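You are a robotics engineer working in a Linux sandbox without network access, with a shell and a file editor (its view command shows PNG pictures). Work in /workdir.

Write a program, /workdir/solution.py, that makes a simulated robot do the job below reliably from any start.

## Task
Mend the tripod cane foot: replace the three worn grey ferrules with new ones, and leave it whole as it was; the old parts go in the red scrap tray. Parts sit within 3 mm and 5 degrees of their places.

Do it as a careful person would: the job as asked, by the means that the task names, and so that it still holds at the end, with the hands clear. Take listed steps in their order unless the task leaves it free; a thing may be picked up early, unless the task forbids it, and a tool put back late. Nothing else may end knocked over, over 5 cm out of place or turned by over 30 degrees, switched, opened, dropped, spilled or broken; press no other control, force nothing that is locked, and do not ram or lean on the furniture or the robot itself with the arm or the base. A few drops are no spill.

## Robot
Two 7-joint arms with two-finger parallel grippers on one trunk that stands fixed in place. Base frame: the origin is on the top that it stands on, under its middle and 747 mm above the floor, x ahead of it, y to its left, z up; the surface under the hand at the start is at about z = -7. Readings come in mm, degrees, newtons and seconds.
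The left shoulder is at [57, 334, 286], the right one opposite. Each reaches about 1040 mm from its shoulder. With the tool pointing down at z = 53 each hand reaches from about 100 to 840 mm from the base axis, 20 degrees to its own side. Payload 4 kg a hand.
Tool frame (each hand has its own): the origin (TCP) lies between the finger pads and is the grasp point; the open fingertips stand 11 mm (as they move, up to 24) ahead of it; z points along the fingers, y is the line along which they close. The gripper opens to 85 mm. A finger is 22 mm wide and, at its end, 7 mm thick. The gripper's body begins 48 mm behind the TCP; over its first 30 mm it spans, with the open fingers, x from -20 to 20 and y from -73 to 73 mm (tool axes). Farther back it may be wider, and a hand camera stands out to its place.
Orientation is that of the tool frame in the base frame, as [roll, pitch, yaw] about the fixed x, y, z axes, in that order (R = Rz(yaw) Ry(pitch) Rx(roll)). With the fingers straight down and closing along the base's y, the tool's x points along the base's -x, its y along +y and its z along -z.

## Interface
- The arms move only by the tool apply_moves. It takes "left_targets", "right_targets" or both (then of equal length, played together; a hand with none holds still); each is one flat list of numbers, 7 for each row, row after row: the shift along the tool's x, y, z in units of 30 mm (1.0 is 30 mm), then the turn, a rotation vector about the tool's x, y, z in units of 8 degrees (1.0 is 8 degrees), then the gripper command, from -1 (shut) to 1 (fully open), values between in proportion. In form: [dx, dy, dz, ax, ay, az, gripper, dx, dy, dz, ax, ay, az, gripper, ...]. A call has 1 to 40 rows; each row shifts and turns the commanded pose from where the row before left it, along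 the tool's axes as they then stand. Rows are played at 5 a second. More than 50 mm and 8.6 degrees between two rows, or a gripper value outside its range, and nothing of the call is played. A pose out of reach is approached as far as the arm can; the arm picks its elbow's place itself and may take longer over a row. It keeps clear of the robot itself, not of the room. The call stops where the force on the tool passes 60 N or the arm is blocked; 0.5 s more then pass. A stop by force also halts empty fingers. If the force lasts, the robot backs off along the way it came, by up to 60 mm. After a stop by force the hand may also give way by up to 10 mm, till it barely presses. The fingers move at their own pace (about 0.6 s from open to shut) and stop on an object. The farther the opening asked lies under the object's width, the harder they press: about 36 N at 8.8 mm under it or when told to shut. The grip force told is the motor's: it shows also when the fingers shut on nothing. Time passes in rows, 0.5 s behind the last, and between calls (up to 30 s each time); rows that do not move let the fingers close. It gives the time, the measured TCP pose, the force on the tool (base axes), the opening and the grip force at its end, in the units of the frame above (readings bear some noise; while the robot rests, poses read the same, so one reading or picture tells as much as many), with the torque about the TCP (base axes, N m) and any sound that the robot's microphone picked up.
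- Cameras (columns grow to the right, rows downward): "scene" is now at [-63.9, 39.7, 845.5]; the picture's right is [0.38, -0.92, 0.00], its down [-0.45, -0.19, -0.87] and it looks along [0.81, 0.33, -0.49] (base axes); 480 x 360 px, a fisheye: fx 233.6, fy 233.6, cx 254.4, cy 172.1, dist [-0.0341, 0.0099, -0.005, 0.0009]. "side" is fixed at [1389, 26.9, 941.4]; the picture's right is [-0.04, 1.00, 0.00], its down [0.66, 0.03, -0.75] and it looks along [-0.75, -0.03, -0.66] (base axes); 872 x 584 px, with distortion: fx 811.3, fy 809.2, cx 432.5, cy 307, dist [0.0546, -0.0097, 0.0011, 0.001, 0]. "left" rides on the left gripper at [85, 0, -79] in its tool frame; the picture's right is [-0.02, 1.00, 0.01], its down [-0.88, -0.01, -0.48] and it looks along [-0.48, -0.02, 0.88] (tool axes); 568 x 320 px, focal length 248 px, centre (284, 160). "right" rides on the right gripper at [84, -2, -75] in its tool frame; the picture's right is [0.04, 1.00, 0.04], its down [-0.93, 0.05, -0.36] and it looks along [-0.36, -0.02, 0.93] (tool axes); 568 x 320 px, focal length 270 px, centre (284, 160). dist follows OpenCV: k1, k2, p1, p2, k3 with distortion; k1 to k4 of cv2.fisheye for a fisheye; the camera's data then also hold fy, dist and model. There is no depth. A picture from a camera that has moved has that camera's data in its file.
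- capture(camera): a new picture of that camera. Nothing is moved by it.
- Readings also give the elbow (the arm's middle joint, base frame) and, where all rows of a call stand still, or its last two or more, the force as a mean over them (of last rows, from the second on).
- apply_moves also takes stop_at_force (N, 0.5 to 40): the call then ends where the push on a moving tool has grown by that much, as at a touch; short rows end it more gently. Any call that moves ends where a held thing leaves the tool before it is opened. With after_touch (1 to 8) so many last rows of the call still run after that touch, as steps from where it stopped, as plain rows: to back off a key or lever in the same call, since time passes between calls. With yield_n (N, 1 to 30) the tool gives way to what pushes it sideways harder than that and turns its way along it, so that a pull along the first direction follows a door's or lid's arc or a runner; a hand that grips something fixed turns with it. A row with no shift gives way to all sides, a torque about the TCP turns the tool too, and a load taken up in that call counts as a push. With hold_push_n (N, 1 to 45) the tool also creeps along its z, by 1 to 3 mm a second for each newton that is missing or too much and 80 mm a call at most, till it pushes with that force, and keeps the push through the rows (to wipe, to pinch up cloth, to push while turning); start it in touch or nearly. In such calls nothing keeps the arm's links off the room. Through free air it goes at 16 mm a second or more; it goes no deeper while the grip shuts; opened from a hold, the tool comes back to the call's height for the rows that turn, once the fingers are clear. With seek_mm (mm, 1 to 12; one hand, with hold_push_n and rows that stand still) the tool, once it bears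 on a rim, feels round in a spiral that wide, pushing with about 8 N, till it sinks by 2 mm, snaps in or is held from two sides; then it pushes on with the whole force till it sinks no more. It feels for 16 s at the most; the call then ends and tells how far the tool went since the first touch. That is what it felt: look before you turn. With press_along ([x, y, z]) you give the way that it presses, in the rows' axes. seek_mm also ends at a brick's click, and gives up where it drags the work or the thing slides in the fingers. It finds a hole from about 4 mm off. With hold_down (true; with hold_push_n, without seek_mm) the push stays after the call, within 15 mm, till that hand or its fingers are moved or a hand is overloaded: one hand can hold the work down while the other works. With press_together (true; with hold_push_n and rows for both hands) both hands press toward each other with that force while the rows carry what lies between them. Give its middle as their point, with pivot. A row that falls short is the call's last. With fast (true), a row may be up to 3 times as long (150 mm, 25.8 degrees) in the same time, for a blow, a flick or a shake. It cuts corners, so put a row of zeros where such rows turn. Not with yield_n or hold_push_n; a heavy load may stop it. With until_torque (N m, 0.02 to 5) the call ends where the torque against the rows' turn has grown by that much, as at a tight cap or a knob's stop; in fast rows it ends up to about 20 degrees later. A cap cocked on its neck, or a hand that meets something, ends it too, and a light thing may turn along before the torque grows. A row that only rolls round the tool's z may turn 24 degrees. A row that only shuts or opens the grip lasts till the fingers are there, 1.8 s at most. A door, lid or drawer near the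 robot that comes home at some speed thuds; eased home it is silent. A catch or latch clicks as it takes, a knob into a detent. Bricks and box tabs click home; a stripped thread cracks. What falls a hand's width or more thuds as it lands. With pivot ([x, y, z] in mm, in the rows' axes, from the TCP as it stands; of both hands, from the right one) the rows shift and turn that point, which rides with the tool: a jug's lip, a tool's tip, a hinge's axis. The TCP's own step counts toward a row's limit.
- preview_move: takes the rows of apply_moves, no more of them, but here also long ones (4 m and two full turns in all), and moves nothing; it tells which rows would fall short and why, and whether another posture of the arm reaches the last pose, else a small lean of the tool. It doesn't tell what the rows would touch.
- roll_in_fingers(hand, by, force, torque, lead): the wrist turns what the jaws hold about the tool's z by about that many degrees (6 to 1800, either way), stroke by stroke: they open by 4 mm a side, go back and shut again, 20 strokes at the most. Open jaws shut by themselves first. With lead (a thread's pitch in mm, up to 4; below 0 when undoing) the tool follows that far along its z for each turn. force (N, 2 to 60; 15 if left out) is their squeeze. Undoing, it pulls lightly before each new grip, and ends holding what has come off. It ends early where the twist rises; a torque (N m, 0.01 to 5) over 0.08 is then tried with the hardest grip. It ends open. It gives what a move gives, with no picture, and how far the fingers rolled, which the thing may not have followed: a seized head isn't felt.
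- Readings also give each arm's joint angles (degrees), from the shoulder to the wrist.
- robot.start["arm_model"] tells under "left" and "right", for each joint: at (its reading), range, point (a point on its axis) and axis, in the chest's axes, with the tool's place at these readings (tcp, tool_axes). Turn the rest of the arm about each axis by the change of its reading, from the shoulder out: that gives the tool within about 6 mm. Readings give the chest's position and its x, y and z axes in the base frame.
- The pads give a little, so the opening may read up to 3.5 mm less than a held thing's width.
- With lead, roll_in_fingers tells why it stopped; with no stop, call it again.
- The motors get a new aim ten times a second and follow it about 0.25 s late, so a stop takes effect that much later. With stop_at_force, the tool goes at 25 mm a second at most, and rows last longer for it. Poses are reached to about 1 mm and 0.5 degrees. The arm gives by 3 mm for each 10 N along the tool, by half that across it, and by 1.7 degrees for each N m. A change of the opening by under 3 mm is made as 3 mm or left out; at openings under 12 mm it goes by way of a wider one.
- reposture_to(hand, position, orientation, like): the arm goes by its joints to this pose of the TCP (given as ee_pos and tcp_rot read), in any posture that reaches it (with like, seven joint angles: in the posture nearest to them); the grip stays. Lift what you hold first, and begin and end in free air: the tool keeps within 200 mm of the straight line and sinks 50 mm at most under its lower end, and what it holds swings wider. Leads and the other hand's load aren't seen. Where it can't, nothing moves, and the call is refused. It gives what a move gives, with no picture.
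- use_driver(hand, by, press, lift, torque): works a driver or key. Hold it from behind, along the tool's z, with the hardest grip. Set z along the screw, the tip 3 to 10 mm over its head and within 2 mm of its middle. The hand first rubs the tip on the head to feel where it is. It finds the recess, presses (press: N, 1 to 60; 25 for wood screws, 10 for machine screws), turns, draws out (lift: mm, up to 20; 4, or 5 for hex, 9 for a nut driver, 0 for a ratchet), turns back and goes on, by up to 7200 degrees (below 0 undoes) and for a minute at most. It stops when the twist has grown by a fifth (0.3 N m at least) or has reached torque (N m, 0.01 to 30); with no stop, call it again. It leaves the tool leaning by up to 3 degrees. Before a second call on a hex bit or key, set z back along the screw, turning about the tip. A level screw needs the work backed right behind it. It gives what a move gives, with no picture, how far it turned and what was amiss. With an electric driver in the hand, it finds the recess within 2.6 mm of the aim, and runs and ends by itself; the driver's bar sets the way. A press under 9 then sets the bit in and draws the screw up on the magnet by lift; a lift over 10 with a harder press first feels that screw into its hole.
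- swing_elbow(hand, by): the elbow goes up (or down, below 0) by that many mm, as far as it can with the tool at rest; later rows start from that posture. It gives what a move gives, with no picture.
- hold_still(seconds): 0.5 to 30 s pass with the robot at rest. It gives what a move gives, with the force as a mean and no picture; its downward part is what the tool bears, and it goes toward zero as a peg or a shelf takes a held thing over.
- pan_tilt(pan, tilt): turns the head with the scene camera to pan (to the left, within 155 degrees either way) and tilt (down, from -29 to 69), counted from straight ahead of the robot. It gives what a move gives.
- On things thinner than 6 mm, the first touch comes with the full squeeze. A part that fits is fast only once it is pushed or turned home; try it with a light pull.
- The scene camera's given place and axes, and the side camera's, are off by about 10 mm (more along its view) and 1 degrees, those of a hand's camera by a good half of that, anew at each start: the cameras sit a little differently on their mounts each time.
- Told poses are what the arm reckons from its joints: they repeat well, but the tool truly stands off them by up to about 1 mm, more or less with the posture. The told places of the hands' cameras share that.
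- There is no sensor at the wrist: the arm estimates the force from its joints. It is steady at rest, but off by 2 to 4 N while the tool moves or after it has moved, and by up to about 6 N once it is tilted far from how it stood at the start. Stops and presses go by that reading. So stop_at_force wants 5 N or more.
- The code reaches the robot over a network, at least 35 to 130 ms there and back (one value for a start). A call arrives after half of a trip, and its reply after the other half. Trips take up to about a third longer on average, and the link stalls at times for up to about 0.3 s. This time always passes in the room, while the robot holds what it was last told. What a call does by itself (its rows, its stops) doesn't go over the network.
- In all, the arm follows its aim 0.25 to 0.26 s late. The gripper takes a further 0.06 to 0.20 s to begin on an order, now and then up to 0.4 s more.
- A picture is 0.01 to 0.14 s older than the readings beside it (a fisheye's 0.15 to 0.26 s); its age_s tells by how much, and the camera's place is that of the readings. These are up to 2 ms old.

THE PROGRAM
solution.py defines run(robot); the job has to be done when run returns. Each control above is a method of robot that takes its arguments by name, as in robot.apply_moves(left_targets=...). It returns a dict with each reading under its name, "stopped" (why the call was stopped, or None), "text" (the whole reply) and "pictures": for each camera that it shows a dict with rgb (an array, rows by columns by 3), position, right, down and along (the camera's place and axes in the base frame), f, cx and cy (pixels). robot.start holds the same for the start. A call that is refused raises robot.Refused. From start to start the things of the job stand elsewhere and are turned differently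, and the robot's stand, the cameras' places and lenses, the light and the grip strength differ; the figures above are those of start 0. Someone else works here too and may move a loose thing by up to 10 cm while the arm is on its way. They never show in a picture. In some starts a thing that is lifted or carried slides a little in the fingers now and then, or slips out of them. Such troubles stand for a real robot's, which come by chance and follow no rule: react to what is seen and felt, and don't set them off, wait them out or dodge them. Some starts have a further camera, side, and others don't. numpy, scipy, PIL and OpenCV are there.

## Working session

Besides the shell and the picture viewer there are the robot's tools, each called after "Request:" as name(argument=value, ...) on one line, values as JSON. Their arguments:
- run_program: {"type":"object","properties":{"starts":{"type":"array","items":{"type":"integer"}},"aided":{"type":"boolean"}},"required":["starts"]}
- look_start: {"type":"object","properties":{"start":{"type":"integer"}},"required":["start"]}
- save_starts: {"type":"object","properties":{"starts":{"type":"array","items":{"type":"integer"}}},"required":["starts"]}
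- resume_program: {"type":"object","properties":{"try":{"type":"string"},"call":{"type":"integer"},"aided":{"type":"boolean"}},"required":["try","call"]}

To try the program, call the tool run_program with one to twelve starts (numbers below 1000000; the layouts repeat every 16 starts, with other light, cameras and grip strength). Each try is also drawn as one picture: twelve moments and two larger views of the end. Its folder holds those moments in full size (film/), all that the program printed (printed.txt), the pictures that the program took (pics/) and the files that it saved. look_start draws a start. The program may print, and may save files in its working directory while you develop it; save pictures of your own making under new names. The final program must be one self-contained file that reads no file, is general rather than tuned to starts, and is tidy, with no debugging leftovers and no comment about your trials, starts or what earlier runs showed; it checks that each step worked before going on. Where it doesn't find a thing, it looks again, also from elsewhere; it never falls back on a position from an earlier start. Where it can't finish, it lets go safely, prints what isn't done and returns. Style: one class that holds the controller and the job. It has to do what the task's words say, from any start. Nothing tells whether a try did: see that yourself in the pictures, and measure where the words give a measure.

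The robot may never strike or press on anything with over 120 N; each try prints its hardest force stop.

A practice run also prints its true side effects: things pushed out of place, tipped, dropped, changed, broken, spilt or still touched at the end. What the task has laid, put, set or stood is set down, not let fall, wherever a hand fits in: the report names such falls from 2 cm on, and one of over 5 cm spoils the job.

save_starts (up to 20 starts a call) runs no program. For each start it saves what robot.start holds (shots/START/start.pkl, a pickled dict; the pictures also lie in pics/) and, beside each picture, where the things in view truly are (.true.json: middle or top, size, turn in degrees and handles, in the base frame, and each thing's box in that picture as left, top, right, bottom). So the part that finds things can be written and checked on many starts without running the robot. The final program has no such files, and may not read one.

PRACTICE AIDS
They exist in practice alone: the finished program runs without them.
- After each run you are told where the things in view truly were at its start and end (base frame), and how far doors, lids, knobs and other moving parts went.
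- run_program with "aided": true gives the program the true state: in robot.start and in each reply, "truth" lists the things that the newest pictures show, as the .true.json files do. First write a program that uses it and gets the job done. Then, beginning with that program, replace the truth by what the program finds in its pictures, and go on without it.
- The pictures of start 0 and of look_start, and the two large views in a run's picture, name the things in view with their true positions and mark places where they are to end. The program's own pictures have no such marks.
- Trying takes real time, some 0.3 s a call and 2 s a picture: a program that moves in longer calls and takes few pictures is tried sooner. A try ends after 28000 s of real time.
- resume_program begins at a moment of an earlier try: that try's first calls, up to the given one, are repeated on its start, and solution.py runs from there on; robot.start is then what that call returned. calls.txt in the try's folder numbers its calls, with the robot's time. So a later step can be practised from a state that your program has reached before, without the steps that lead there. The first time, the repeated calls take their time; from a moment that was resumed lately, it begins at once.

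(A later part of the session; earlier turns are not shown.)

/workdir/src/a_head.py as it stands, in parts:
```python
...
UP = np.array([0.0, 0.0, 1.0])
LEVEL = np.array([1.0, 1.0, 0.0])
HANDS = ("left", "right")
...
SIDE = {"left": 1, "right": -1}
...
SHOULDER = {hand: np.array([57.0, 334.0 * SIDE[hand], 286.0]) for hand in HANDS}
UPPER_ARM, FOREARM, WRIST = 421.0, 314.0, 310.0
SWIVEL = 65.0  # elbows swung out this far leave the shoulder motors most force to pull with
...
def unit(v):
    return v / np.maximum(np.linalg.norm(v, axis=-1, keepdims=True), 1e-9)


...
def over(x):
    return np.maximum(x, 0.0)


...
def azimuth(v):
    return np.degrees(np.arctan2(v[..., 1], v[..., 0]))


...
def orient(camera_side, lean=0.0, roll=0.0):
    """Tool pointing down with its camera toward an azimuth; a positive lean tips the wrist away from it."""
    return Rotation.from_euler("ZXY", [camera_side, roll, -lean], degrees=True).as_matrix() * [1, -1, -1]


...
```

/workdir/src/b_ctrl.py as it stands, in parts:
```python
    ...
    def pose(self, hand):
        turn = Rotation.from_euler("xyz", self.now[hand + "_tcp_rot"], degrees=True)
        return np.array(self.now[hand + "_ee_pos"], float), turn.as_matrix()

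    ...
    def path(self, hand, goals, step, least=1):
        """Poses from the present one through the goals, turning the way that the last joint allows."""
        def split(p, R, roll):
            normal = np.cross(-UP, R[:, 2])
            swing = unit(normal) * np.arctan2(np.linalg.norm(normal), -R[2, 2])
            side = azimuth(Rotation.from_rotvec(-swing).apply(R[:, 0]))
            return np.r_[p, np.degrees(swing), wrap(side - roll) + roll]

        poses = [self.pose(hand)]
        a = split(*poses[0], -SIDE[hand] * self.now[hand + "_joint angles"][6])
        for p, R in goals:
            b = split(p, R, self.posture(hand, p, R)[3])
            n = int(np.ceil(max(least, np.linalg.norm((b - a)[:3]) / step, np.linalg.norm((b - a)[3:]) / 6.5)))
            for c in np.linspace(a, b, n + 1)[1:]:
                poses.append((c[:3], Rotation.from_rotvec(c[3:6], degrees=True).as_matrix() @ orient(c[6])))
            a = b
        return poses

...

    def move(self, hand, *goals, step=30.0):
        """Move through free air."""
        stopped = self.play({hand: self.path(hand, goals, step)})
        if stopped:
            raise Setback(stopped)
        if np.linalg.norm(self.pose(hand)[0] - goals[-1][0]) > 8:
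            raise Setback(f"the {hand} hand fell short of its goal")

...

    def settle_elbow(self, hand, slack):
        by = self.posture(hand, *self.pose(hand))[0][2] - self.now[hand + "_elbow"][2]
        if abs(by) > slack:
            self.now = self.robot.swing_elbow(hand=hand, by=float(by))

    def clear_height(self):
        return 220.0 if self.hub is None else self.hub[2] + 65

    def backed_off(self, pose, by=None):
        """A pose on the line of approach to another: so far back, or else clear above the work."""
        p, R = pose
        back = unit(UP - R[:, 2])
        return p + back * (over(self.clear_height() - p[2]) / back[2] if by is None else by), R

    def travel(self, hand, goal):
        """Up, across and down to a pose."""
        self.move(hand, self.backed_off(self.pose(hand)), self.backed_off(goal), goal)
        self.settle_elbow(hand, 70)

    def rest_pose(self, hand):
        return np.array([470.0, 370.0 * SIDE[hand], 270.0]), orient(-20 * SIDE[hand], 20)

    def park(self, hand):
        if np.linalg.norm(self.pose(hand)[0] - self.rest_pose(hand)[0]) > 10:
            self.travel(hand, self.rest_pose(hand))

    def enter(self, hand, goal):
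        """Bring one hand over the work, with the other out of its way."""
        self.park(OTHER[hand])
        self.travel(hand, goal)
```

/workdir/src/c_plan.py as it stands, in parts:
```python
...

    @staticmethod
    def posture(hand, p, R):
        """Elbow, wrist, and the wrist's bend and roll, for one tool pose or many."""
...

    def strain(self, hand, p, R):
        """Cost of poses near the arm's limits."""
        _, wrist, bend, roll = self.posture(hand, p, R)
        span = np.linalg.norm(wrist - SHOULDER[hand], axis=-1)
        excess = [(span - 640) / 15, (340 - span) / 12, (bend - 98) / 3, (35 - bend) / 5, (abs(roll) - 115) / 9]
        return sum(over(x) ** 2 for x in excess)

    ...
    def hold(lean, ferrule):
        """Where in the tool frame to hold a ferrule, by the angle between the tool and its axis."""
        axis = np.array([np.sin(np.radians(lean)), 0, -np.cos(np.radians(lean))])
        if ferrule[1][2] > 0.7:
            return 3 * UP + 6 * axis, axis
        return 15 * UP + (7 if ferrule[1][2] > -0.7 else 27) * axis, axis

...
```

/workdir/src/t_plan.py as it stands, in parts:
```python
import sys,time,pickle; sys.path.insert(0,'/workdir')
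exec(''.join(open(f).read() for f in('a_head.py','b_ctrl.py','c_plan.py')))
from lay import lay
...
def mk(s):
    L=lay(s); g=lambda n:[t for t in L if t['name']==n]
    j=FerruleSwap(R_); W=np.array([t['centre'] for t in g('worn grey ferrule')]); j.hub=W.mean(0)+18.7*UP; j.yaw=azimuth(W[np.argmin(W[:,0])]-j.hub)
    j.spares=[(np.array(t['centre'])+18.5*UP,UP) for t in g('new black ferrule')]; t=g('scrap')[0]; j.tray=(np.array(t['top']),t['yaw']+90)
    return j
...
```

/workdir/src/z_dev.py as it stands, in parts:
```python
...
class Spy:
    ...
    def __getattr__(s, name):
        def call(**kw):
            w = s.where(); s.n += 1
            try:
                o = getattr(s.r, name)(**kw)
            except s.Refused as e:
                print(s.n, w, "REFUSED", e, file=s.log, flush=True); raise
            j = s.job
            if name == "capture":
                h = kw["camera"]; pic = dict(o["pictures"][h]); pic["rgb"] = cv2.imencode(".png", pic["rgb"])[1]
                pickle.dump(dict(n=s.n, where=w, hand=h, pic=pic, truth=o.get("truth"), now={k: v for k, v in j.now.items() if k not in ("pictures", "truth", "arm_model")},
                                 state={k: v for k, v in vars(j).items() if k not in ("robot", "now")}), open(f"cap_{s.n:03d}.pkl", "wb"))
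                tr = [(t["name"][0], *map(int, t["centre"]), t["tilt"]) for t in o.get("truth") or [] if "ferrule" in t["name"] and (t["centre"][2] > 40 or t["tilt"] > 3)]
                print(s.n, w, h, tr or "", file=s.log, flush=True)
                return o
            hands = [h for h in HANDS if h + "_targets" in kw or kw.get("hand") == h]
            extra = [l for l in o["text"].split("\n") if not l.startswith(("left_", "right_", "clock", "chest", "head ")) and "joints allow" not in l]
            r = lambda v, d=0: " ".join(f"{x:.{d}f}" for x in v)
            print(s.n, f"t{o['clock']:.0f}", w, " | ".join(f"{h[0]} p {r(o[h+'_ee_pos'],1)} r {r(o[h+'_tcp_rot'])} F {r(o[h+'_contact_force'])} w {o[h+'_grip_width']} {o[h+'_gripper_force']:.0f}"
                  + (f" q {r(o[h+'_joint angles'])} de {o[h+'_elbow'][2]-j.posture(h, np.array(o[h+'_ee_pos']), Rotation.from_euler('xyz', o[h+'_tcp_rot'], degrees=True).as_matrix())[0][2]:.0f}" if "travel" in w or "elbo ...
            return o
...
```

Request:
run_program(starts=[1,4,5,9,10,12], aided=true)

```text
start 1: the program crashed; ended at 30 s after 10 calls; force stops 0; side effects: none; picture: runs/014_start1/film.png
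truly, at the start (base frame, mm): new black ferrule middle [590.0, -79.0, 25.0], turned -125.0 degrees; new black ferrule middle [564.0, 72.0, 25.0], turned -4.0 degrees; new black ferrule middle [412.0, 219.0, 25.0], turned -22.0 degrees; worn grey ferrule middle [519.0, -94.0, 95.0], turned 102.0 degrees; worn grey ferrule middle [486.0, 67.0, 95.0], turned 102.0 degrees; worn grey ferrule middle [364.0, -42.0, 95.0], turned 102.0 degrees; scrap top [476.0, -228.0, 11.0], turned -73.0 degrees; suction unit middle [565.0, -373.0, 55.0], turned 12.0 degrees; red scrap tray middle [476.0, -228.0, 22.0], turned -73.0 degrees; muscle stimulator middle [310.0, -426.0, 55.0], turned 12.0 degrees; tripod cane foot middle [433.0, -28.0, 56.0], turned 102.0 degrees; green lead middle [456.0, -486.0, 9.0]; electrotherapy board middle [456.0, -488.0, 2.0], turned 12.0 degrees; yellow lead middle [463.0, -510.0, 9.0]; cane repair board middle [457.0, -23.0, 17.0], turned 102.0 degrees; black lead middle [448.0, -554.0, 11.0]
truly, at the end (base frame, mm): new black ferrule middle [590.0, -79.0, 25.0], turned -125.0 degrees; new black ferrule middle [564.0, 72.0, 25.0], turned -4.0 degrees; new black ferrule middle [412.0, 219.0, 25.0], turned -22.0 degrees; worn grey ferrule middle [519.0, -94.0, 95.0], turned 102.0 degrees; worn grey ferrule middle [486.0, 67.0, 95.0], turned 102.0 degrees; worn grey ferrule middle [364.0, -42.0, 95.0], turned 102.0 degrees; scrap top [476.0, -228.0, 11.0], turned -73.0 degrees; tripod cane foot middle [433.0, -28.0, 56.0], turned 102.0 degrees; blue shorts middle [358.0, 405.0, 29.0], its own corners (two of the hem, then the upper outer ends) [[410.0, 407.0, -2.0], [379.0, 523.0, -2.0], [271.0, 514.0, 2.0], [276.0, 362.0, 0.0]], the middle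 of its top edge [324.0, 479.0, -2.0], 19% lying open; cane repair board middle [457.0, -23.0, 17.0], turned 102.0 degrees; red scrap tray middle [476.0, -228.0, 22.0], turned -73.0 degrees
Traceback (most recent call last):
  File "solution.py", line 689, in run
    job.run()
    ~~~~~~~^^
  File "solution.py", line 623, in run
    self.survey()
    ~~~~~~~~~~~^^
  File "solution.py", line 457, in survey
    pics.append(self.look(hand, self.hub, distance, turn, lean))
                ~~~~~~~~~^^^^^^^^^^^^^^^^^^^^^^^^^^^^^^^^^^^^^^
  File "solution.py", line 421, in look
    self.enter(hand, poses[int(np.argmin([self.strain(hand, *pose) + 2 * i for i, pose in enumerate(poses)]))])
    ~~~~~~~~~~^^^^^^^^^^^^^^^^^^^^^^^^^^^^^^^^^^^^^^^^^^^^^^^^^^^^^^^^^^^^^^^^^^^^^^^^^^^^^^^^^^^^^^^^^^^^^^^^^
  File "solution.py", line 190, in enter
    self.travel(hand, goal)
    ~~~~~~~~~~~^^^^^^^^^^^^
  File "solution.py", line 177, in travel
    self.move(hand, self.backed_off(self.pose(hand)), self.backed_off(goal), goal)
    ~~~~~~~~~^^^^^^^^^^^^^^^^^^^^^^^^^^^^^^^^^^^^^^^^^^^^^^^^^^^^^^^^^^^^^^^^^^^^^
  File "solution.py", line 138, in move
    raise Setback(f"the {hand} hand fell short of its goal")
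<run_path>.Setback: the right hand fell short of its goal

start 4: the program ran to its end; ended at 496 s after 316 calls; force stops 0; side effects: none; picture: runs/014_start4/film.png
truly, at the start (base frame, mm): new black ferrule middle [582.0, 155.0, 19.0], turned 71.0 degrees; new black ferrule middle [501.0, 149.0, 19.0], turned 170.0 degrees; new black ferrule middle [385.0, 163.0, 19.0], turned 114.0 degrees; worn grey ferrule middle [533.0, -90.0, 89.0], turned 102.0 degrees; worn grey ferrule middle [499.0, 70.0, 89.0], turned 102.0 degrees; worn grey ferrule middle [377.0, -39.0, 89.0], turned 102.0 degrees; scrap top [487.0, -188.0, 4.0], turned -86.0 degrees; tripod cane foot middle [446.0, -25.0, 49.0], turned 102.0 degrees; red scrap tray middle [487.0, -188.0, 15.0], turned -86.0 degrees; cane repair board middle [470.0, -20.0, 10.0], turned 102.0 degrees; blue shorts middle [370.0, 408.0, 23.0], its own corners (two of the hem, then the upper outer ends) [[422.0, 411.0, -8.0], [390.0, 526.0, -8.0], [282.0, 516.0, -5.0], [288.0, 365.0, -7.0]], the middle of its top edge [336.0, 481.0, -8.0], 19% lying open; suction unit middle [580.0, -370.0, 49.0], turned 12.0 degrees; muscle stimulator middle [326.0, -424.0, 49.0], turned 12.0 degrees
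truly, at the end (base frame, mm): new black ferrule middle [529.0, -95.0, 89.0], turned 69.0 degrees; new black ferrule middle [376.0, -35.0, 89.0], turned 152.0 degrees; new black ferrule middle [504.0, 67.0, 89.0], turned 85.0 degrees; worn grey ferrule middle [537.0, -199.0, 23.0], turned 40.0 degrees; worn grey ferrule middle [440.0, -177.0, 23.0], turned 129.0 degrees; worn grey ferrule middle [487.0, -175.0, 23.0], turned 176.0 degrees; scrap top [488.0, -188.0, 4.0], turned -86.0 degrees; suction unit middle [580.0, -370.0, 49.0], turned 12.0 degrees; blue shorts middle [370.0, 408.0, 23.0], its own corners (two of the hem, then the upper outer ends) [[422.0, 411.0, -8.0], [390.0, 526.0, -8.0], [282.0, 516.0, -5.0], [288.0, 365.0, -7.0]], the middle of its top edge [336.0, 481.0, -8.0], 19% lying open; muscle stimulator middle [326.0, -424.0, 49.0], turned 12.0 degrees; green lead middle [472.0, -486.0, 3.0]; yellow lead middle [481.0, -498.0, 4.0]; electrotherapy board middle [471.0, -485.0, -5.0], turned 12.0 degrees; black lead middle [476.0, -537.0, 3.0]; red scrap tray middle [488.0, -188.0, 15.0], turned -86.0 degrees; red lead middle [481.0, -568.0, 3.0]
316 end ['fast', 'fast', 'fast'] cpu 4

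start 5: the program ran to its end; ended at 513 s after 319 calls; force stops 0; side effects: none; picture: runs/014_start5/film.png
truly, at the start (base frame, mm): new black ferrule middle [598.0, 95.0, 19.0], turned 74.0 degrees; new black ferrule middle [539.0, 182.0, 19.0], turned 41.0 degrees; new black ferrule middle [355.0, 7.0, 19.0], turned 116.0 degrees; worn grey ferrule middle [621.0, -61.0, 89.0], turned 121.0 degrees; worn grey ferrule middle [537.0, 80.0, 89.0], turned 121.0 degrees; worn grey ferrule middle [457.0, -63.0, 89.0], turned 121.0 degrees; scrap top [629.0, -181.0, 5.0], turned 134.0 degrees; tripod cane foot middle [518.0, -27.0, 50.0], turned 121.0 degrees; cane repair board middle [539.0, -14.0, 11.0], turned 121.0 degrees; blue shorts middle [306.0, 359.0, 24.0], its own corners (two of the hem, then the upper outer ends) [[354.0, 378.0, -8.0], [288.0, 477.0, -8.0], [188.0, 433.0, -4.0], [242.0, 291.0, -6.0]], the middle of its top edge [250.0, 417.0, -8.0], 19% lying open; red scrap tray middle [629.0, -181.0, 16.0], turned 134.0 degrees; muscle stimulator middle [531.0, -443.0, 49.0], turned 31.0 degrees
truly, at the end (base frame, mm): new black ferrule middle [538.0, 79.0, 89.0], turned 105.0 degrees; new black ferrule middle [622.0, -62.0, 89.0], turned 55.0 degrees; new black ferrule middle [458.0, -64.0, 89.0], turned 130.0 degrees; worn grey ferrule middle [674.0, -157.0, 23.0], turned 106.0 degrees; worn grey ferrule middle [585.0, -204.0, 23.0], turned -133.0 degrees; worn grey ferrule middle [621.0, -171.0, 23.0], turned 43.0 degrees; scrap top [630.0, -181.0, 5.0], turned 134.0 degrees; muscle stimulator middle [531.0, -443.0, 49.0], turned 31.0 degrees; blue shorts middle [306.0, 359.0, 24.0], its own corners (two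 of the hem, then the upper outer ends) [[354.0, 378.0, -8.0], [288.0, 477.0, -8.0], [188.0, 433.0, -4.0], [242.0, 291.0, -6.0]], the middle of its top edge [250.0, 417.0, -8.0], 19% lying open; green plug middle [511.0, -533.0, 8.0], turned -87.0 degrees; yellow plug middle [506.0, -598.0, 8.0], turned 115.0 degrees; red scrap tray middle [630.0, -181.0, 16.0], turned 134.0 degrees; electrotherapy board middle [689.0, -454.0, -4.0], turned 31.0 degrees; yellow lead middle [693.0, -482.0, 4.0]; black plug middle [522.0, -622.0, 8.0], turned -58.0 degrees; suction unit middle [755.0, -310.0, 49.0], turned 31.0 degrees
319 end ['fast', 'fast', 'fast'] cpu 4

start 9: the program ran to its end; ended at 472 s after 303 calls; force stops 0; side effects: none; picture: runs/014_start9/film.png
truly, at the start (base frame, mm): new black ferrule middle [733.0, -44.0, 12.0], turned -135.0 degrees; new black ferrule middle [746.0, 70.0, 12.0], turned -83.0 degrees; new black ferrule middle [507.0, 217.0, 22.0], turned 45.0 degrees; worn grey ferrule middle [608.0, -127.0, 92.0], turned 86.0 degrees; worn grey ferrule middle [621.0, 37.0, 92.0], turned 86.0 degrees; worn grey ferrule middle [473.0, -34.0, 92.0], turned 86.0 degrees; scrap top [553.0, -227.0, 8.0], turned 74.0 degrees; tripod cane foot middle [543.0, -39.0, 53.0], turned 86.0 degrees; cane repair board middle [567.0, -41.0, 14.0], turned 86.0 degrees; red scrap tray middle [553.0, -227.0, 19.0], turned 74.0 degrees; muscle stimulator middle [314.0, -387.0, 52.0], turned -4.0 degrees; blue shorts middle [593.0, 398.0, 26.0], its own corners (two of the hem, then the upper outer ends) [[643.0, 385.0, -5.0], [645.0, 505.0, -5.0], [539.0, 526.0, -2.0], [501.0, 379.0, -3.0]], the middle of its top edge [580.0, 478.0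, -5.0], 19% lying open; suction unit middle [574.0, -408.0, 52.0], turned -4.0 degrees
truly, at the end (base frame, mm): new black ferrule middle [474.0, -32.0, 92.0], turned -106.0 degrees; new black ferrule middle [623.0, 35.0, 92.0], turned -97.0 degrees; new black ferrule middle [606.0, -128.0, 92.0], turned 27.0 degrees; worn grey ferrule middle [504.0, -228.0, 26.0], turned -170.0 degrees; worn grey ferrule middle [596.0, -254.0, 26.0], turned 99.0 degrees; worn grey ferrule middle [550.0, -241.0, 26.0], turned 40.0 degrees; scrap top [554.0, -227.0, 8.0], turned 74.0 degrees; suction unit middle [574.0, -408.0, 52.0], turned -4.0 degrees; muscle stimulator middle [314.0, -387.0, 52.0], turned -4.0 degrees; blue shorts middle [593.0, 398.0, 26.0], its own corners (two of the hem, then the upper outer ends) [[643.0, 385.0, -5.0], [645.0, 505.0, -5.0], [539.0, 526.0, -2.0], [501.0, 379.0, -3.0]], the middle of its top edge [580.0, 478.0, -5.0], 19% lying open; green lead middle [430.0, -499.0, 6.0]; electrotherapy board middle [437.0, -487.0, -1.0], turned -4.0 degrees; yellow lead middle [425.0, -518.0, 6.0]; red scrap tray middle [554.0, -227.0, 19.0], turned 74.0 degrees; black lead middle [420.0, -541.0, 8.0]; red lead middle [430.0, -578.0, 6.0]
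303 end ['fast', 'fast', 'fast'] cpu 4

start 10: the program ran to its end; ended at 531 s after 317 calls; force stops 0; side effects: none; picture: runs/014_start10/film.png
truly, at the start (base frame, mm): new black ferrule middle [625.0, -74.0, 25.0], turned 144.0 degrees; new black ferrule middle [626.0, 199.0, 25.0], turned 99.0 degrees; new black ferrule middle [395.0, 193.0, 25.0], turned -91.0 degrees; worn grey ferrule middle [578.0, -101.0, 95.0], turned 95.0 degrees; worn grey ferrule middle [565.0, 63.0, 95.0], turned 95.0 degrees; worn grey ferrule middle [430.0, -31.0, 95.0], turned 95.0 degrees; scrap top [531.0, -218.0, 10.0], turned -72.0 degrees; red scrap tray middle [531.0, -218.0, 21.0], turned -72.0 degrees; blue shorts middle [479.0, 415.0, 29.0], its own corners (two of the hem, then the upper outer ends) [[531.0, 410.0, -3.0], [514.0, 529.0, -3.0], [405.0, 533.0, 1.0], [392.0, 382.0, -1.0]], the middle of its top edge [455.0, 491.0, -3.0], 19% lying open; suction unit middle [590.0, -384.0, 55.0], turned 5.0 degrees; muscle stimulator middle [331.0, -405.0, 55.0], turned 5.0 degrees; tripod cane foot middle [501.0, -25.0, 55.0], turned 95.0 degrees; cane repair board middle [525.0, -23.0, 16.0], turned 95.0 degrees; electrotherapy board middle [468.0, -484.0, 1.0], turned 5.0 degrees; green lead middle [470.0, -505.0, 9.0]; yellow lead middle [443.0, -526.0, 9.0]
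truly, at the end (base frame, mm): new black ferrule middle [565.0, 63.0, 95.0], turned -139.0 degrees; new black ferrule middle [429.0, -29.0, 95.0], turned 70.0 degrees; new black ferrule middle [577.0, -101.0, 95.0], turned -76.0 degrees; worn grey ferrule middle [573.0, -189.0, 29.0], turned 19.0 degrees; worn grey ferrule middle [481.0, -220.0, 29.0], turned -161.0 degrees; worn grey ferrule middle [527.0, -204.0, 29.0], turned 5.0 degrees; scrap top [531.0, -218.0, 10.0], turned -72.0 degrees; blue shorts middle [479.0, 415.0, 29.0], its own corners (two of the hem, then the upper outer ends) [[531.0, 410.0, -3.0], [514.0, 529.0, -3.0], [405.0, 533.0, 1.0], [392.0, 382.0, -1.0]], the middle of its top edge [455.0, 491.0, -3.0], 19% lying open; suction unit middle [590.0, -384.0, 55.0], turned 5.0 degrees; muscle stimulator middle [331.0, -405.0, 55.0], turned 5.0 degrees; electrotherapy board middle [468.0, -484.0, 1.0], turned 5.0 degrees; green lead middle [470.0, -505.0, 9.0]; red scrap tray middle [531.0, -218.0, 21.0], turned -72.0 degrees; yellow lead middle [443.0, -526.0, 9.0]; black lead middle [472.0, -544.0, 9.0]; red lead middle [481.0, -576.0, 10.0]
317 end ['fast', 'fast', 'fast'] cpu 4

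start 12: the program ran to its end; ended at 268 s after 168 calls; force stops 0; side effects: none; picture: runs/014_start12/film.png
truly, at the start (base frame, mm): new black ferrule middle [643.0, 186.0, 20.0], turned -161.0 degrees; new black ferrule middle [564.0, 225.0, 20.0], turned 43.0 degrees; new black ferrule middle [381.0, 287.0, 20.0], turned -136.0 degrees; worn grey ferrule middle [599.0, 12.0, 90.0], turned 98.0 degrees; worn grey ferrule middle [578.0, 174.0, 90.0], turned 98.0 degrees; worn grey ferrule middle [448.0, 74.0, 90.0], turned 98.0 degrees; scrap top [612.0, -93.0, 5.0], turned 97.0 degrees; tripod cane foot middle [518.0, 84.0, 50.0], turned 98.0 degrees; muscle stimulator middle [368.0, -305.0, 50.0], turned 8.0 degrees; blue shorts middle [474.0, 521.0, 24.0], its own corners (two of the hem, then the upper outer ends) [[526.0, 520.0, -7.0], [503.0, 637.0, -7.0], [394.0, 635.0, -4.0], [389.0, 484.0, -6.0]], the middle of its top edge [446.0, 597.0, -7.0], 19% lying open; cane repair board middle [542.0, 87.0, 11.0], turned 98.0 degrees; red scrap tray middle [612.0, -93.0, 16.0], turned 97.0 degrees; suction unit middle [625.0, -270.0, 50.0], turned 8.0 degrees; green plug middle [289.0, -383.0, 9.0], turned 64.0 degrees
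truly, at the end (base frame, mm): new black ferrule middle [644.0, 187.0, 20.0], turned -161.0 degrees; new black ferrule middle [564.0, 226.0, 20.0], turned 43.0 degrees; new black ferrule middle [448.0, 77.0, 90.0], turned -136.0 degrees; worn grey ferrule middle [598.0, 11.0, 90.0], turned 97.0 degrees; worn grey ferrule middle [580.0, 174.0, 90.0], turned 96.0 degrees; worn grey ferrule middle [611.0, -79.0, 24.0], turned 128.0 degrees; scrap top [612.0, -93.0, 5.0], turned 97.0 degrees; muscle stimulator middle [368.0, -305.0, 50.0], turned 8.0 degrees; green lead middle [487.0, -393.0, 5.0]; yellow lead middle [521.0, -412.0, 4.0]; electrotherapy board middle [508.0, -377.0, -4.0], turned 8.0 degrees; black lead middle [506.0, -442.0, 4.0]; red lead middle [521.0, -468.0, 4.0]; blue shorts middle [474.0, 521.0, 24.0], its own corners (two of the hem, then the upper outer ends) [[526.0, 520.0, -7.0], [503.0, 637.0, -7.0], [394.0, 635.0, -4.0], [389.0, 484.0, -6.0]], the middle of its top edge [446.0, 597.0, -7.0], 19% lying open; suction unit middle [625.0, -270.0, 50.0], turned 8.0 degrees; blue lead middle [525.0, -498.0, 4.0]
149 SETBACK the worn ferrule did not come off
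168 end ['fast', 'worn', 'worn'] cpu 2
```

```bash
cd /workdir; cut -c1-330 runs/014_start1/log.txt; sed -n 126,152p runs/014_start12/log.txt | cut -c1-230; for s in 4 5 9 10; do echo == $s; grep -B1 heard runs/014_start$s/log.txt | grep -v '^--' | sed 's/ p [-0-9. ]* r [-0-9 ]* F/ F/g' | paste - - | cut -c1-210; grep -E "\[." runs/014_start$s/log.txt | grep -v -E "see|pop|snap" | cut -c1-300; done
```

```text
1 t6 survey/park/travel/move l p 470.4 369.8 270.1 r 180 -20 -20 F -0 -1 0 w 85.3 0 q -12 6 2 112 -16 47 43 de 128  
2 t11 survey/park/travel/settle_elbow l p 470.1 369.7 270.1 r 180 -20 -20 F 2 -1 2 w 85.3 0 q 50 42 109 113 -60 85 91 de 15  
3 t16 survey/park/travel/move r p 469.7 -370.3 269.8 r 180 -20 20 F 0 1 0 w 85.3 0 q -50 8 -41 111 -6 46 34 de 125  
4 t20 survey/park/travel/settle_elbow r p 469.9 -370.0 270.1 r -180 -20 20 F 1 0 1 w 85.3 0 q -71 48 -105 110 54 69 -26 de -5  
5 t22 survey/look/enter/travel/move l p 438.4 190.9 338.0 r -180 -20 -36 F 2 0 0 w 85.3 0 q 79 46 123 106 -58 97 80 de -25  
6 survey/look/see left [('w', 519, -94, 95, 0), ('w', 486, 67, 95, 0), ('w', 364, -42, 95, 0)]
7 t25 survey/look/enter/park/travel/move l p 469.8 370.3 269.8 r 180 -20 -20 F -0 -1 1 w 85.3 0 q 50 42 109 113 -60 85 91 de 17  
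8 t27 survey/look/enter/travel/move r p 418.9 -204.8 340.9 r -180 -20 37 F -0 -0 -0 w 85.3 0 q -56 38 -113 106 43 73 -26 de 19  
9 survey/look/see right [('w', 519, -94, 95, 0), ('w', 486, 67, 95, 0), ('w', 364, -42, 95, 0)]
10 t30 survey/look/enter/travel/move r p 375.0 -6.1 307.5 r 180 -20 -13 F 1 -1 1 w 85.3 0 q 17 26 -61 91 43 79 -98 de 94  ['right hand out of reach, approached as far as the arm can: row 10 (row 10: the arm would meet the other arm; short by 20.0 mm and 5.0 degrees)']
126 t203 pull_off/enter/travel/settle_elbow l p 565.9 55.3 86.4 r -180 -50 -53 F -2 2 -1 w 34.0 0 q -29 74 -71 120 137 32 -71 de -4  
127 t206 pull_off/feel l p 573.7 45.6 59.5 r -180 -50 -53 F -1 0 0 w 34.0 0  
128 t207 pull_off/move l p 574.3 45.5 58.2 r 179 -50 -52 F -3 1 0 w 34.0 0  
129 t209 pull_off/grip l p 574.2 45.5 58.2 r 179 -50 -52 F -2 -1 -1 w 16.0 37  
130 t212 pull_off/aim_at/travel/move r p 599.5 -22.6 173.4 r -180 -50 90 F 1 -0 2 w 50.0 0 q 35 56 53 85 -90 92 128 de 79  
131 t214 pull_off/aim_at/travel/settle_elbow r p 599.2 -22.1 173.3 r 180 -50 90 F 0 -0 1 w 50.0 0 q 43 68 76 86 -106 109 125 de 1  
132 pull_off/aim_at/see right [('n', 448, 76, 90, 0), ('w', 599, 12, 90, 0), ('w', 579, 175, 90, 0)]
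133 t215 pull_off/aim_at/move r p 599.6 -9.4 145.8 r 180 -50 90 F 1 -0 2 w 50.0 0  
134 pull_off/aim_at/see right [('n', 448, 76, 90, 0), ('w', 599, 12, 90, 0), ('w', 578, 175, 90, 0)]
135 t216 pull_off/aim_at/move r p 598.6 -5.2 136.3 r 180 -50 90 F 1 1 3 w 50.0 0  
136 t219 pull_off/aim_at/feel r p 598.0 9.7 104.2 r -180 -50 90 F 1 -0 2 w 50.0 0  
137 t220 pull_off/aim_at/move r p 599.4 8.9 104.1 r -180 -50 90 F 1 0 1 w 50.0 0  
138 t221 pull_off/settle_elbow r p 599.1 9.4 104.1 r -180 -50 90 F 1 -1 2 w 50.0 0 q 45 74 72 86 -112 105 127 de -4  
139 t222 pull_off/grip r p 599.1 9.2 104.3 r 180 -50 90 F 0 -0 2 w 33.5 37  
140 t224 pull_off/nudge l p 574.6 45.5 58.5 r 179 -51 -52 F -2 3 4 w 16.0 37 | r p 599.2 9.3 104.9 r 180 -50 90 F -0 -0 -5 w 33.5 36  
141 t225 pull_off/nudge l p 574.7 44.9 59.5 r 179 -51 -52 F -1 3 10 w 16.0 37 | r p 599.0 9.1 106.3 r 180 -49 90 F 1 -2 -12 w 33.5 37  
142 t226 pull_off/nudge l p 574.5 44.8 60.0 r 179 -51 -52 F -2 3 16 w 16.0 36 | r p 598.6 9.4 107.1 r 179 -49 90 F 2 -1 -16 w 33.5 37  
143 t227 pull_off/nudge l p 574.4 44.8 59.5 r 179 -52 -53 F -3 2 22 w 16.0 37 | r p 598.7 9.2 106.6 r 180 -49 90 F 1 -0 -20 w 33.5 37  
144 t228 pull_off/nudge l p 573.8 44.5 58.6 r 180 -52 -53 F -4 2 27 w 16.0 37 | r p 598.2 8.1 105.3 r -180 -50 90 F 3 1 -21 w 33.5 36  
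145 t229 pull_off/nudge l p 573.3 44.3 57.7 r -180 -52 -54 F -4 2 29 w 16.0 36 | r p 597.9 7.4 104.4 r -180 -50 90 F 4 0 -20 w 33.5 36  
146 t230 pull_off/nudge l p 573.3 44.4 57.5 r 180 -52 -54 F -6 0 31 w 16.0 37 | r p 597.9 7.4 104.4 r -180 -49 90 F 5 2 -21 w 33.5 36  
147 t232 pull_off/nudge l p 573.3 44.4 57.4 r 180 -53 -54 F -8 1 35 w 16.0 37 | r p 597.9 7.4 104.5 r -180 -49 90 F 5 2 -21 w 33.5 37  
148 t233 pull_off/nudge l p 573.4 44.5 57.3 r 179 -53 -54 F -11 0 37 w 16.0 37 | r p 597.9 7.4 104.5 r -179 -49 90 F 3 1 -20 w 33.5 37  
149 t234 pull_off/nudge l p 573.8 45.5 58.4 r 179 -53 -54 F 0 4 1 w 16.0 37 | r p 598.0 9.0 106.3 r -179 -49 90 F 0 0 -2 w 33.5 36 stopped in row 3 (right hand): the arm was blocked; the commanded pose is now the measured one ['st
#### SETBACK the worn ferrule did not come off
150 see left [('n', 448, 78, 90, 0), ('w', 598, 11, 91, 1), ('w', 580, 174, 90, 0)]
151 t236 let_go/grip l p 573.6 45.3 56.7 r 179 -53 -54 F -1 1 -1 w 50.5 0  ['stops so far: 1']
== 4
52 t98 pull_off/nudge l F 2 0 33 w 16.1 45 | r F 3 -0 -37 w 34.1 44  	53 t100 pull_off/nudge l F 3 0 33 w 16.1 45 | r F 0 1 3 w 34.1 45  ['heard: pop']
115 t189 press_home/nudge l F -1 2 20 w 34.1 45 | r F -1 -3 19 w 0.0 35  	116 t190 press_home/nudge l F -3 5 26 w 34.1 45 | r F -1 -2 20 w 0.0 35  ['heard: snap']
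148 t242 pull_off/nudge l F -4 9 19 w 16.1 45 | r F -0 -1 -23 w 34.1 45  	149 t243 pull_off/nudge l F -3 10 22 w 16.1 45 | r F -0 -4 -2 w 34.1 45  ['heard: pop']
209 t328 press_home/nudge l F -3 3 26 w 0.0 34 | r F -2 -5 31 w 34.1 45  	210 t329 press_home/nudge l F -4 3 31 w 0.0 35 | r F -4 -5 34 w 33.5 45  ['heard: snap']
239 t380 pull_off/nudge l F -1 -1 -24 w 33.5 45 | r F 1 1 22 w 16.1 45  	240 t381 pull_off/nudge l F -3 4 -1 w 33.5 45 | r F 2 1 22 w 16.1 44  ['heard: pop']
300 t469 press_home/nudge l F -2 2 28 w 34.1 44 | r F -2 -5 27 w 0.0 35  	301 t470 press_home/nudge l F -2 4 33 w 34.1 45 | r F -3 -5 31 w 0.0 35  ['heard: snap']
16 t38 survey/look/enter/travel/move r p 393.6 -123.7 206.0 r -180 -48 52 F 3 2 2 w 85.2 0 q -47 60 -104 145 108 46 -70 de -49  ['right hand out of reach, approached as far as the arm can: row 7 (row 7: joint 4 at its end (1 is at the shoulder); short by 7.0 mm and 3.0 degrees)']
25 t56 survey/look/enter/travel/move l p 387.6 96.0 198.4 r -180 -48 -56 F 0 0 1 w 85.2 0 q -44 48 -90 145 127 30 -87 de 33  ['left hand out of reach, approached as far as the arm can: row 7 (row 7: joint 4 at its end (1 is at the shoulder); short by 6.0 mm and 2.0 degrees)']
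70 t127 discard/set_down/feel r p 486.0 -175.3 39.4 r 180 -20 90 F 0 -1 1 w 34.1 45 stopped in row 6 (right hand): the force on the tool changed by as much as was asked; the commanded pose now lies on the row's line, as far along as the tool got ["stopped in row 6 (right hand): the force on the tool
102 t172 press_home/feel r p 493.2 -19.7 59.4 r -180 10 60 F -0 -4 1 w 0.0 35 stopped in row 7 (right hand): the force on the tool changed by as much as was asked; the commanded pose now lies on the row's line, as far along as the tool got ["stopped in row 7 (right hand): the force on the tool chang
163 t265 discard/set_down/feel r p 535.5 -198.6 38.7 r -180 -20 15 F 0 -1 1 w 34.1 45 stopped in row 8 (right hand): the force on the tool changed by as much as was asked; the commanded pose now lies on the row's line, as far along as the tool got ["stopped in row 8 (right hand): the force on the to
195 t311 press_home/feel l p 458.1 0.2 59.5 r -180 10 180 F 1 1 2 w 0.0 35 stopped in row 8 (left hand): the force on the tool changed by as much as was asked; the commanded pose now lies on the row's line, as far along as the tool got ["stopped in row 8 (left hand): the force on the tool changed by
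253 t402 discard/set_down/feel l p 437.9 -176.6 38.2 r -180 -30 -15 F -3 1 2 w 33.5 44 stopped in row 7 (left hand): the force on the tool changed by as much as was asked; the commanded pose now lies on the row's line, as far along as the tool got ["stopped in row 7 (left hand): the force on the too
285 t448 press_home/feel r p 465.7 -46.9 59.5 r -180 -10 0 F -0 -2 2 w 0.0 35 stopped in row 8 (right hand): the force on the tool changed by as much as was asked; the commanded pose now lies on the row's line, as far along as the tool got ["stopped in row 8 (right hand): the force on the tool chang
#### end ['fast', 'fast', 'fast'] cpu 4
== 5
52 t103 pull_off/nudge l F -3 3 22 w 16.1 84 | r F 6 1 -29 w 33.9 85  	53 t105 pull_off/nudge l F -3 6 26 w 16.1 84 | r F 0 -5 -2 w 33.9 84  ['heard: pop']
115 t203 press_home/nudge l F -1 7 36 w 33.9 81 | r F -2 -3 27 w 0.0 74  	116 t204 press_home/nudge l F 2 4 38 w 33.9 81 | r F -3 -4 32 w 0.0 74  ['heard: snap']
149 t258 pull_off/nudge l F -6 8 30 w 16.1 84 | r F 1 1 -34 w 33.6 85  	150 t259 pull_off/nudge l F -5 6 32 w 16.1 84 | r F 5 -1 4 w 33.6 85  ['heard: pop']
210 t343 press_home/nudge l F -3 4 30 w 0.0 74 | r F -3 -1 33 w 33.9 85  	211 t344 press_home/nudge l F -4 5 32 w 0.0 75 | r F 1 -1 37 w 33.9 84  ['heard: snap']
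241 t394 pull_off/nudge l F 7 -1 -24 w 33.6 84 | r F -6 -3 24 w 16.1 84  	242 t395 pull_off/nudge l F 3 2 -1 w 33.6 85 | r F -7 -4 28 w 16.1 85  ['heard: pop']
304 t488 press_home/nudge l F -2 6 40 w 33.6 84 | r F -3 -1 31 w 0.0 74  	305 t489 press_home/nudge l F -3 7 46 w 33.6 84 | r F -3 -1 35 w 0.0 75  ['heard: snap']
67 t133 discard/set_down/feel r p 619.3 -169.8 38.4 r 180 20 120 F 1 -1 2 w 33.6 84 stopped in row 9 (right hand): the force on the tool changed by as much as was asked; the commanded pose now lies on the row's line, as far along as the tool got ["stopped in row 9 (right hand): the force on the tool
99 t182 press_home/feel r p 559.9 3.6 60.2 r -180 -10 120 F 1 -0 1 w 0.0 75 stopped in row 7 (right hand): the force on the tool changed by as much as was asked; the commanded pose now lies on the row's line, as far along as the tool got ["stopped in row 7 (right hand): the force on the tool changed
163 t281 discard/set_down/feel r p 671.6 -158.8 37.7 r -180 -50 30 F 3 -2 3 w 33.6 84 stopped in row 8 (right hand): the force on the tool changed by as much as was asked; the commanded pose now lies on the row's line, as far along as the tool got ["stopped in row 8 (right hand): the force on the to
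194 t322 press_home/feel l p 514.2 -7.0 60.2 r -180 -10 -105 F 1 3 1 w 0.0 74 stopped in row 8 (left hand): the force on the tool changed by as much as was asked; the commanded pose now lies on the row's line, as far along as the tool got ["stopped in row 8 (left hand): the force on the tool changed
256 t420 discard/set_down/feel l p 582.5 -204.8 37.6 r -180 -50 15 F 2 2 4 w 33.6 85 stopped in row 8 (left hand): the force on the tool changed by as much as was asked; the commanded pose now lies on the row's line, as far along as the tool got ["stopped in row 8 (left hand): the force on the tool 
288 t465 press_home/feel r p 545.7 -41.2 60.4 r 180 -10 15 F -1 0 -0 w 0.0 75 stopped in row 8 (right hand): the force on the tool changed by as much as was asked; the commanded pose now lies on the row's line, as far along as the tool got ["stopped in row 8 (right hand): the force on the tool chang
#### end ['fast', 'fast', 'fast'] cpu 4
== 9
48 t93 pull_off/nudge l F 1 -0 -13 w 34.1 77 | r F -3 1 11 w 16.1 77  	49 t95 pull_off/nudge l F 0 1 1 w 34.1 76 | r F -2 0 15 w 16.1 77  ['heard: pop']
106 t174 press_home/nudge l F -1 4 23 w 34.1 77 | r F -2 -1 18 w 0.0 66  	107 t175 press_home/nudge l F -2 3 27 w 34.1 77 | r F -4 -2 23 w 0.0 67  ['heard: snap']
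137 t224 pull_off/nudge l F 0 6 18 w 16.1 77 | r F -5 1 -23 w 34.1 77  	138 t225 pull_off/nudge l F 1 7 21 w 16.1 77 | r F -4 -3 1 w 34.1 77  ['heard: pop']
198 t314 press_home/nudge l F -0 2 21 w 0.0 67 | r F -3 -2 26 w 33.5 76  	199 t315 press_home/nudge l F 1 2 24 w 0.0 67 | r F -4 -3 30 w 33.5 76  ['heard: snap']
229 t364 pull_off/nudge l F 3 0 -19 w 33.5 74 | r F -6 -6 16 w 16.1 77  	230 t366 pull_off/nudge l F 4 -0 6 w 33.5 74 | r F -7 -7 18 w 16.1 77  ['heard: pop']
289 t448 press_home/nudge l F -1 3 23 w 34.1 74 | r F -3 -0 22 w 0.0 66  	290 t449 press_home/nudge l F -1 3 28 w 34.1 75 | r F -3 -1 26 w 0.0 67  ['heard: snap']
62 t114 discard/set_down/feel l p 549.5 -238.8 41.5 r -180 -30 -90 F 1 2 3 w 34.1 77 stopped in row 8 (left hand): the force on the tool changed by as much as was asked; the commanded pose now lies on the row's line, as far along as the tool got ["stopped in row 8 (left hand): the force on the tool 
74 t135 slide_on/grip r p 732.0 -44.2 28.3 r -179 -20 45 F -1 2 2 w 32.8 8 stopped in row 2 (right hand): the held thing left the tool; the commanded pose is now the measured one ['stopped in row 2 (right hand): the held thing left the tool; the commanded pose is now the measured one']
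93 t157 press_home/feel r p 591.6 -39.9 62.4 r -180 -10 105 F -2 1 0 w 0.0 67 stopped in row 8 (right hand): the force on the tool changed by as much as was asked; the commanded pose now lies on the row's line, as far along as the tool got ["stopped in row 8 (right hand): the force on the tool chang
151 t248 discard/set_down/feel r p 503.9 -227.9 41.7 r 180 -30 150 F -3 3 -3 w 34.1 77 stopped in row 8 (right hand): the force on the tool changed by as much as was asked; the commanded pose now lies on the row's line, as far along as the tool got ["stopped in row 8 (right hand): the force on the t
184 t297 press_home/feel l p 561.7 -17.7 62.8 r 180 10 165 F 1 -0 1 w 0.0 67 stopped in row 7 (left hand): the force on the tool changed by as much as was asked; the commanded pose now lies on the row's line, as far along as the tool got ["stopped in row 7 (left hand): the force on the tool changed 
244 t388 discard/set_down/feel l p 593.6 -253.0 40.2 r 180 -50 -30 F 3 1 5 w 33.5 75 stopped in row 8 (left hand): the force on the tool changed by as much as was asked; the commanded pose now lies on the row's line, as far along as the tool got ["stopped in row 8 (left hand): the force on the tool 
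275 t430 press_home/feel r p 548.1 -59.7 62.5 r -180 -10 135 F -1 1 0 w 0.0 67 stopped in row 8 (right hand): the force on the tool changed by as much as was asked; the commanded pose now lies on the row's line, as far along as the tool got ["stopped in row 8 (right hand): the force on the tool chan
#### end ['fast', 'fast', 'fast'] cpu 4
== 10
49 t97 pull_off/nudge l F -2 0 34 w 16.0 34 | r F 4 0 -34 w 33.6 33  	50 t99 pull_off/nudge l F -3 0 35 w 16.0 34 | r F -0 3 1 w 33.6 34  ['heard: pop']
112 t197 press_home/nudge l F -4 4 31 w 33.6 34 | r F -3 -3 26 w 0.0 24  	113 t198 press_home/nudge l F -4 4 37 w 33.6 33 | r F -2 -3 28 w 0.0 24  ['heard: snap']
144 t252 pull_off/nudge l F -9 9 29 w 16.0 34 | r F 2 1 -34 w 34.0 34  	145 t254 pull_off/nudge l F -8 8 30 w 16.0 34 | r F 4 1 5 w 34.0 34  ['heard: pop']
206 t344 press_home/nudge l F -1 2 26 w 0.0 24 | r F -4 -3 31 w 34.0 34  	207 t345 press_home/nudge l F -2 3 31 w 0.0 24 | r F -2 -1 35 w 34.0 34  ['heard: snap']
239 t402 pull_off/nudge l F -2 -2 -33 w 34.0 33 | r F -2 -6 33 w 16.0 34  	240 t404 pull_off/nudge l F 0 2 2 w 34.0 33 | r F -2 -5 33 w 16.0 34  ['heard: pop']
302 t503 press_home/nudge l F -2 1 32 w 34.0 33 | r F -3 -2 26 w 0.0 24  	303 t504 press_home/nudge l F -0 2 37 w 34.0 34 | r F -4 -3 29 w 0.0 24  ['heard: snap']
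66 t131 discard/set_down/feel r p 526.9 -203.5 44.7 r 180 20 105 F 0 0 1 w 33.6 33 stopped in row 8 (right hand): the force on the tool changed by as much as was asked; the commanded pose now lies on the row's line, as far along as the tool got ["stopped in row 8 (right hand): the force on the tool 
98 t179 press_home/feel r p 547.1 -17.9 65.5 r 180 10 -45 F 0 0 1 w 0.0 24 stopped in row 8 (right hand): the force on the tool changed by as much as was asked; the commanded pose now lies on the row's line, as far along as the tool got ["stopped in row 8 (right hand): the force on the tool changed 
159 t281 discard/set_down/feel r p 570.2 -190.0 44.4 r 180 -40 15 F 0 -0 1 w 34.0 34 stopped in row 8 (right hand): the force on the tool changed by as much as was asked; the commanded pose now lies on the row's line, as far along as the tool got ["stopped in row 8 (right hand): the force on the too
191 t324 press_home/feel l p 506.1 -4.0 65.3 r -180 -10 -135 F -0 0 2 w 0.0 24 stopped in row 8 (left hand): the force on the tool changed by as much as was asked; the commanded pose now lies on the row's line, as far along as the tool got ["stopped in row 8 (left hand): the force on the tool change
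255 t431 discard/set_down/feel l p 478.5 -220.5 44.5 r 180 -40 15 F -2 1 1 w 34.0 34 stopped in row 9 (left hand): the force on the tool changed by as much as was asked; the commanded pose now lies on the row's line, as far along as the tool got ["stopped in row 9 (left hand): the force on the tool 
287 t482 press_home/feel r p 518.2 -48.8 65.4 r -180 -10 -15 F -2 0 0 w 0.0 23 stopped in row 7 (right hand): the force on the tool changed by as much as was asked; the commanded pose now lies on the row's line, as far along as the tool got ["stopped in row 7 (right hand): the force on the tool chan
#### end ['fast', 'fast', 'fast'] cpu 4
```

```bash
cd /workdir/src && python - <<'E'
s=open('b_ctrl.py').read()
a=s.index("    def settle_elbow"); b=s.index("    def clear_height")
s=s[:a]+'''    def swivel(self, hand):
        """How far the elbow is swung out from its highest place."""
        p, R = self.pose(hand)
        line = unit(p - WRIST * R[:, 2] - SHOULDER[hand])
        outward, upper = unit(np.cross(UP, line)), self.now[hand + "_elbow"] - SHOULDER[hand]
        return SIDE[hand] * np.degrees(np.arctan2(upper @ outward, upper @ np.cross(line, outward)))

    def settle_elbow(self, hand, slack):
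        if self.swivel(hand) > 8 and abs(self.swivel(hand) - SWIVEL) > slack:
            by = self.posture(hand, *self.pose(hand))[0][2] - self.now[hand + "_elbow"][2]
            if abs(by) > 10:
                self.now = self.robot.swing_elbow(hand=hand, by=float(by))

'''+s[b:]
a=s.index("    def travel"); b=s.index("    def enter")
s=s[:a]+'''    def travel(self, hand, goal):
        """Up, across and down to a pose. Turning draws the elbow in, so wide turns are made in parts."""
        way = [self.backed_off(self.pose(hand)), self.backed_off(goal), goal]
        for _ in range(6):
            poses = self.path(hand, way, 35)
            turned = np.degrees(Rotation.from_matrix([R @ poses[0][1].T for _, R in poses]).magnitude())
            if turned.max() < self.swivel(hand) - 10 or turned.max() < 40:
                break
            self.move(hand, *poses[1:np.argmax(turned >= max(35, self.swivel(hand) - 25)) + 1], step=40)
            self.settle_elbow(hand, 15)
            way[0] = self.pose(hand)
        self.move(hand, *way)
        self.settle_elbow(hand, 22)

    def rest_pose(self, hand):
        return np.array([470.0, 370.0 * SIDE[hand], 270.0]), orient(-20 * SIDE[hand], 20)

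    def park(self, hand):
        """Take a hand to its place beside the work, with the elbow out."""
        p, R = self.rest_pose(hand)
        if self.swivel(hand) > 8 and np.linalg.norm(self.pose(hand)[0] - p) > 10:
            self.travel(hand, (p, R))
        angles = self.joint_angles(hand, p, R)
        if self.swivel(hand) <= 8 or np.abs(angles - self.now[hand + "_joint angles"]).max() > 70:
            here, turn = self.backed_off(self.pose(hand))
            self.move(hand, (here, turn), (here + over(p[2] - 30 - here[2]) * UP, turn))
            self.now = self.robot.reposture_to(hand=hand, position=p.tolist(), like=angles.tolist(),
                                               orientation=Rotation.from_matrix(R).as_euler("xyz", degrees=True).tolist())

'''+s[b:]
s=s.replace("np.linalg.norm((b - a)[3:]) / 6.5","np.linalg.norm((b - a)[3:]) / min(8, 3 + step / 9)").replace("def move(self, hand, *goals, step=30.0)","def move(self, hand, *goals, step=35.0)")
open('b_ctrl.py','w').write(s)
s=open('c_plan.py').read()
s=s.replace('''    def strain(self''','''    def joint_angles(self, hand, p, R):
        """The seven joint angles of that posture."""
        elbow, wrist, bend, roll = self.posture(hand, p, R)
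        upper, fore = unit(elbow - SHOULDER[hand]), unit(wrist - elbow)
        hinges = np.cross(UP, upper), np.cross(upper, fore), np.cross(fore, R[:, 2])
        twists = [SIDE[hand] * np.degrees(np.arctan2(np.cross(a, b) @ link, a @ b))
                  for a, b, link in zip(hinges, hinges[1:], (upper, fore))]
        return np.array([-SIDE[hand] * azimuth(upper), np.degrees(np.arccos(upper[2])), twists[0],
                         np.degrees(np.arccos(upper @ fore)), twists[1], bend, -SIDE[hand] * roll])

    def strain(self''')
s=s.replace('''    @staticmethod
    def hold(lean, ferrule):''','''    def hold(self, lean, ferrule):''').replace("return 3 * UP + 6 * axis, axis","return (3 if ferrule[0][2] > self.hub[2] - 20 else 8) * UP + 6 * axis, axis")
open('c_plan.py','w').write(s)
s=open('z_dev.py').read()
s=s.replace('''("left_", "right_", "clock", "chest", "head ")''','''("left_", "right_", "clock", "chest", "head ", "stop")''').replace('''o["stopped"] or "", extra''','''(o["stopped"] or "").split(";")[0].replace("the force on the tool changed by as much as was asked","touch"), extra''').replace('''"travel" in w or''','''"travel" in w or "park" in w or''')
open('z_dev.py','w').write(s)
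E
cat > ../sl.py <<'E'
# short summary of run logs:  sl.py 015
import sys,glob,re
for d in sorted(glob.glob(f'/workdir/runs/{sys.argv[1]}*')):
    L=open(d+'/log.txt').read().split('\n'); o=[]
    for i,l in enumerate(L):
        F=lambda l:[int(x) for x in re.findall(r'F \S+ \S+ (\S+)',l)]
        if 'heard: pop' in l: o.append(f'pop{-min(F(L[i-1]) or [0])}')
        elif 'heard: snap' in l: o.append(f'snap{max(F(l))}')
        elif l.startswith('####'): o.append('\n   '+l[:170])
        elif 'REFUSED' in l or re.search(r"\[['\"]",l) or ('stopped' in l and 'touch' not in l):
            o.append('\n   '+' '.join(l.split()[:3])+' '+re.sub(r'.*? w [\d.]+ \d+( q [-\d ]+de -?\d+)?(?=[^|]*$)','',l)[:150])
    g=re.findall(r'w 3[34]\.\d (\d+)',' '.join(l for l in L if 'pull_off/grip' in l))
    print(d.split('/')[-1],'grip',g[:1],' '.join(o))
E
python - <<'E'
import sys; sys.argv=['x']
exec(open('t_plan.py').read().split("if __name__")[0])
j=mk(1)
for h in HANDS: print(j.joint_angles(h,*j.rest_pose(h)).round(), j.swivel(h))
print(j.joint_angles('left',np.array([451.8,-41.5,107.1]),orient(-60,30)).round(),'-7 63 -78 114 95 48 -54')
import glob
for f in glob.glob('/workdir/shots/*/start.pkl'):
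    j.now=pickle.load(open(f,'rb')); print([round(j.swivel(h)) for h in HANDS],end=' ')
E
cat a_head.py b_ctrl.py c_plan.py d_aid.py e_job.py z_dev.py > ../solution.py
```

```text
[ -73.   46. -107.  111.   52.   69.  -26.] 17.08625050066829
[ -73.   46. -107.  111.   52.   69.  -26.] 20.488146445866082
[ -8.  64. -81. 114.  93.  51. -53.] -7 63 -78 114 95 48 -54
[12, 16] [30, 37] [20, 12] [11, 6] [16, 13] [7, 35] [17, 19] [17, 13] [22, 14] [14, 13] [24, 36] [17, 20] [25, 13] [6, 27] [13, 24] [12, 13] [38, 13] [28, 25] [25, 36] [12, 17] [13, 12] [25, 6] [12, 6] [14, 25] [47, 16] [3, 40] 
```

```bash
cd /workdir/src && python - <<'E'
s=open('b_ctrl.py').read()
a=s.index("    def park"); b=s.index("    def enter")
s=s[:a]+'''    def park(self, hand):
        """Take a hand to its place beside the work, with the elbow out."""
        p, R = self.rest_pose(hand)
        if self.hub is not None and self.swivel(hand) > 8 and np.linalg.norm(self.pose(hand)[0] - p) > 10:
            self.travel(hand, (p, R))
        angles = self.joint_angles(hand, p, R)
        if np.linalg.norm(self.pose(hand)[0] - p) > 10 or np.abs(angles - self.now[hand + "_joint angles"]).max() > 70:
            here, turn = self.backed_off(self.pose(hand))
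            if here[2] < p[2] - 30:
                self.move(hand, (here, turn), (here * LEVEL + (p[2] - 30) * UP, turn))
            self.now = self.robot.reposture_to(hand=hand, position=p.tolist(), like=angles.tolist(),
                                               orientation=Rotation.from_matrix(R).as_euler("xyz", True).tolist())

'''+s[b:]
open('b_ctrl.py','w').write(s)
E
cat a_head.py b_ctrl.py c_plan.py d_aid.py e_job.py z_dev.py > ../solution.py
```

```text
(no output)
```

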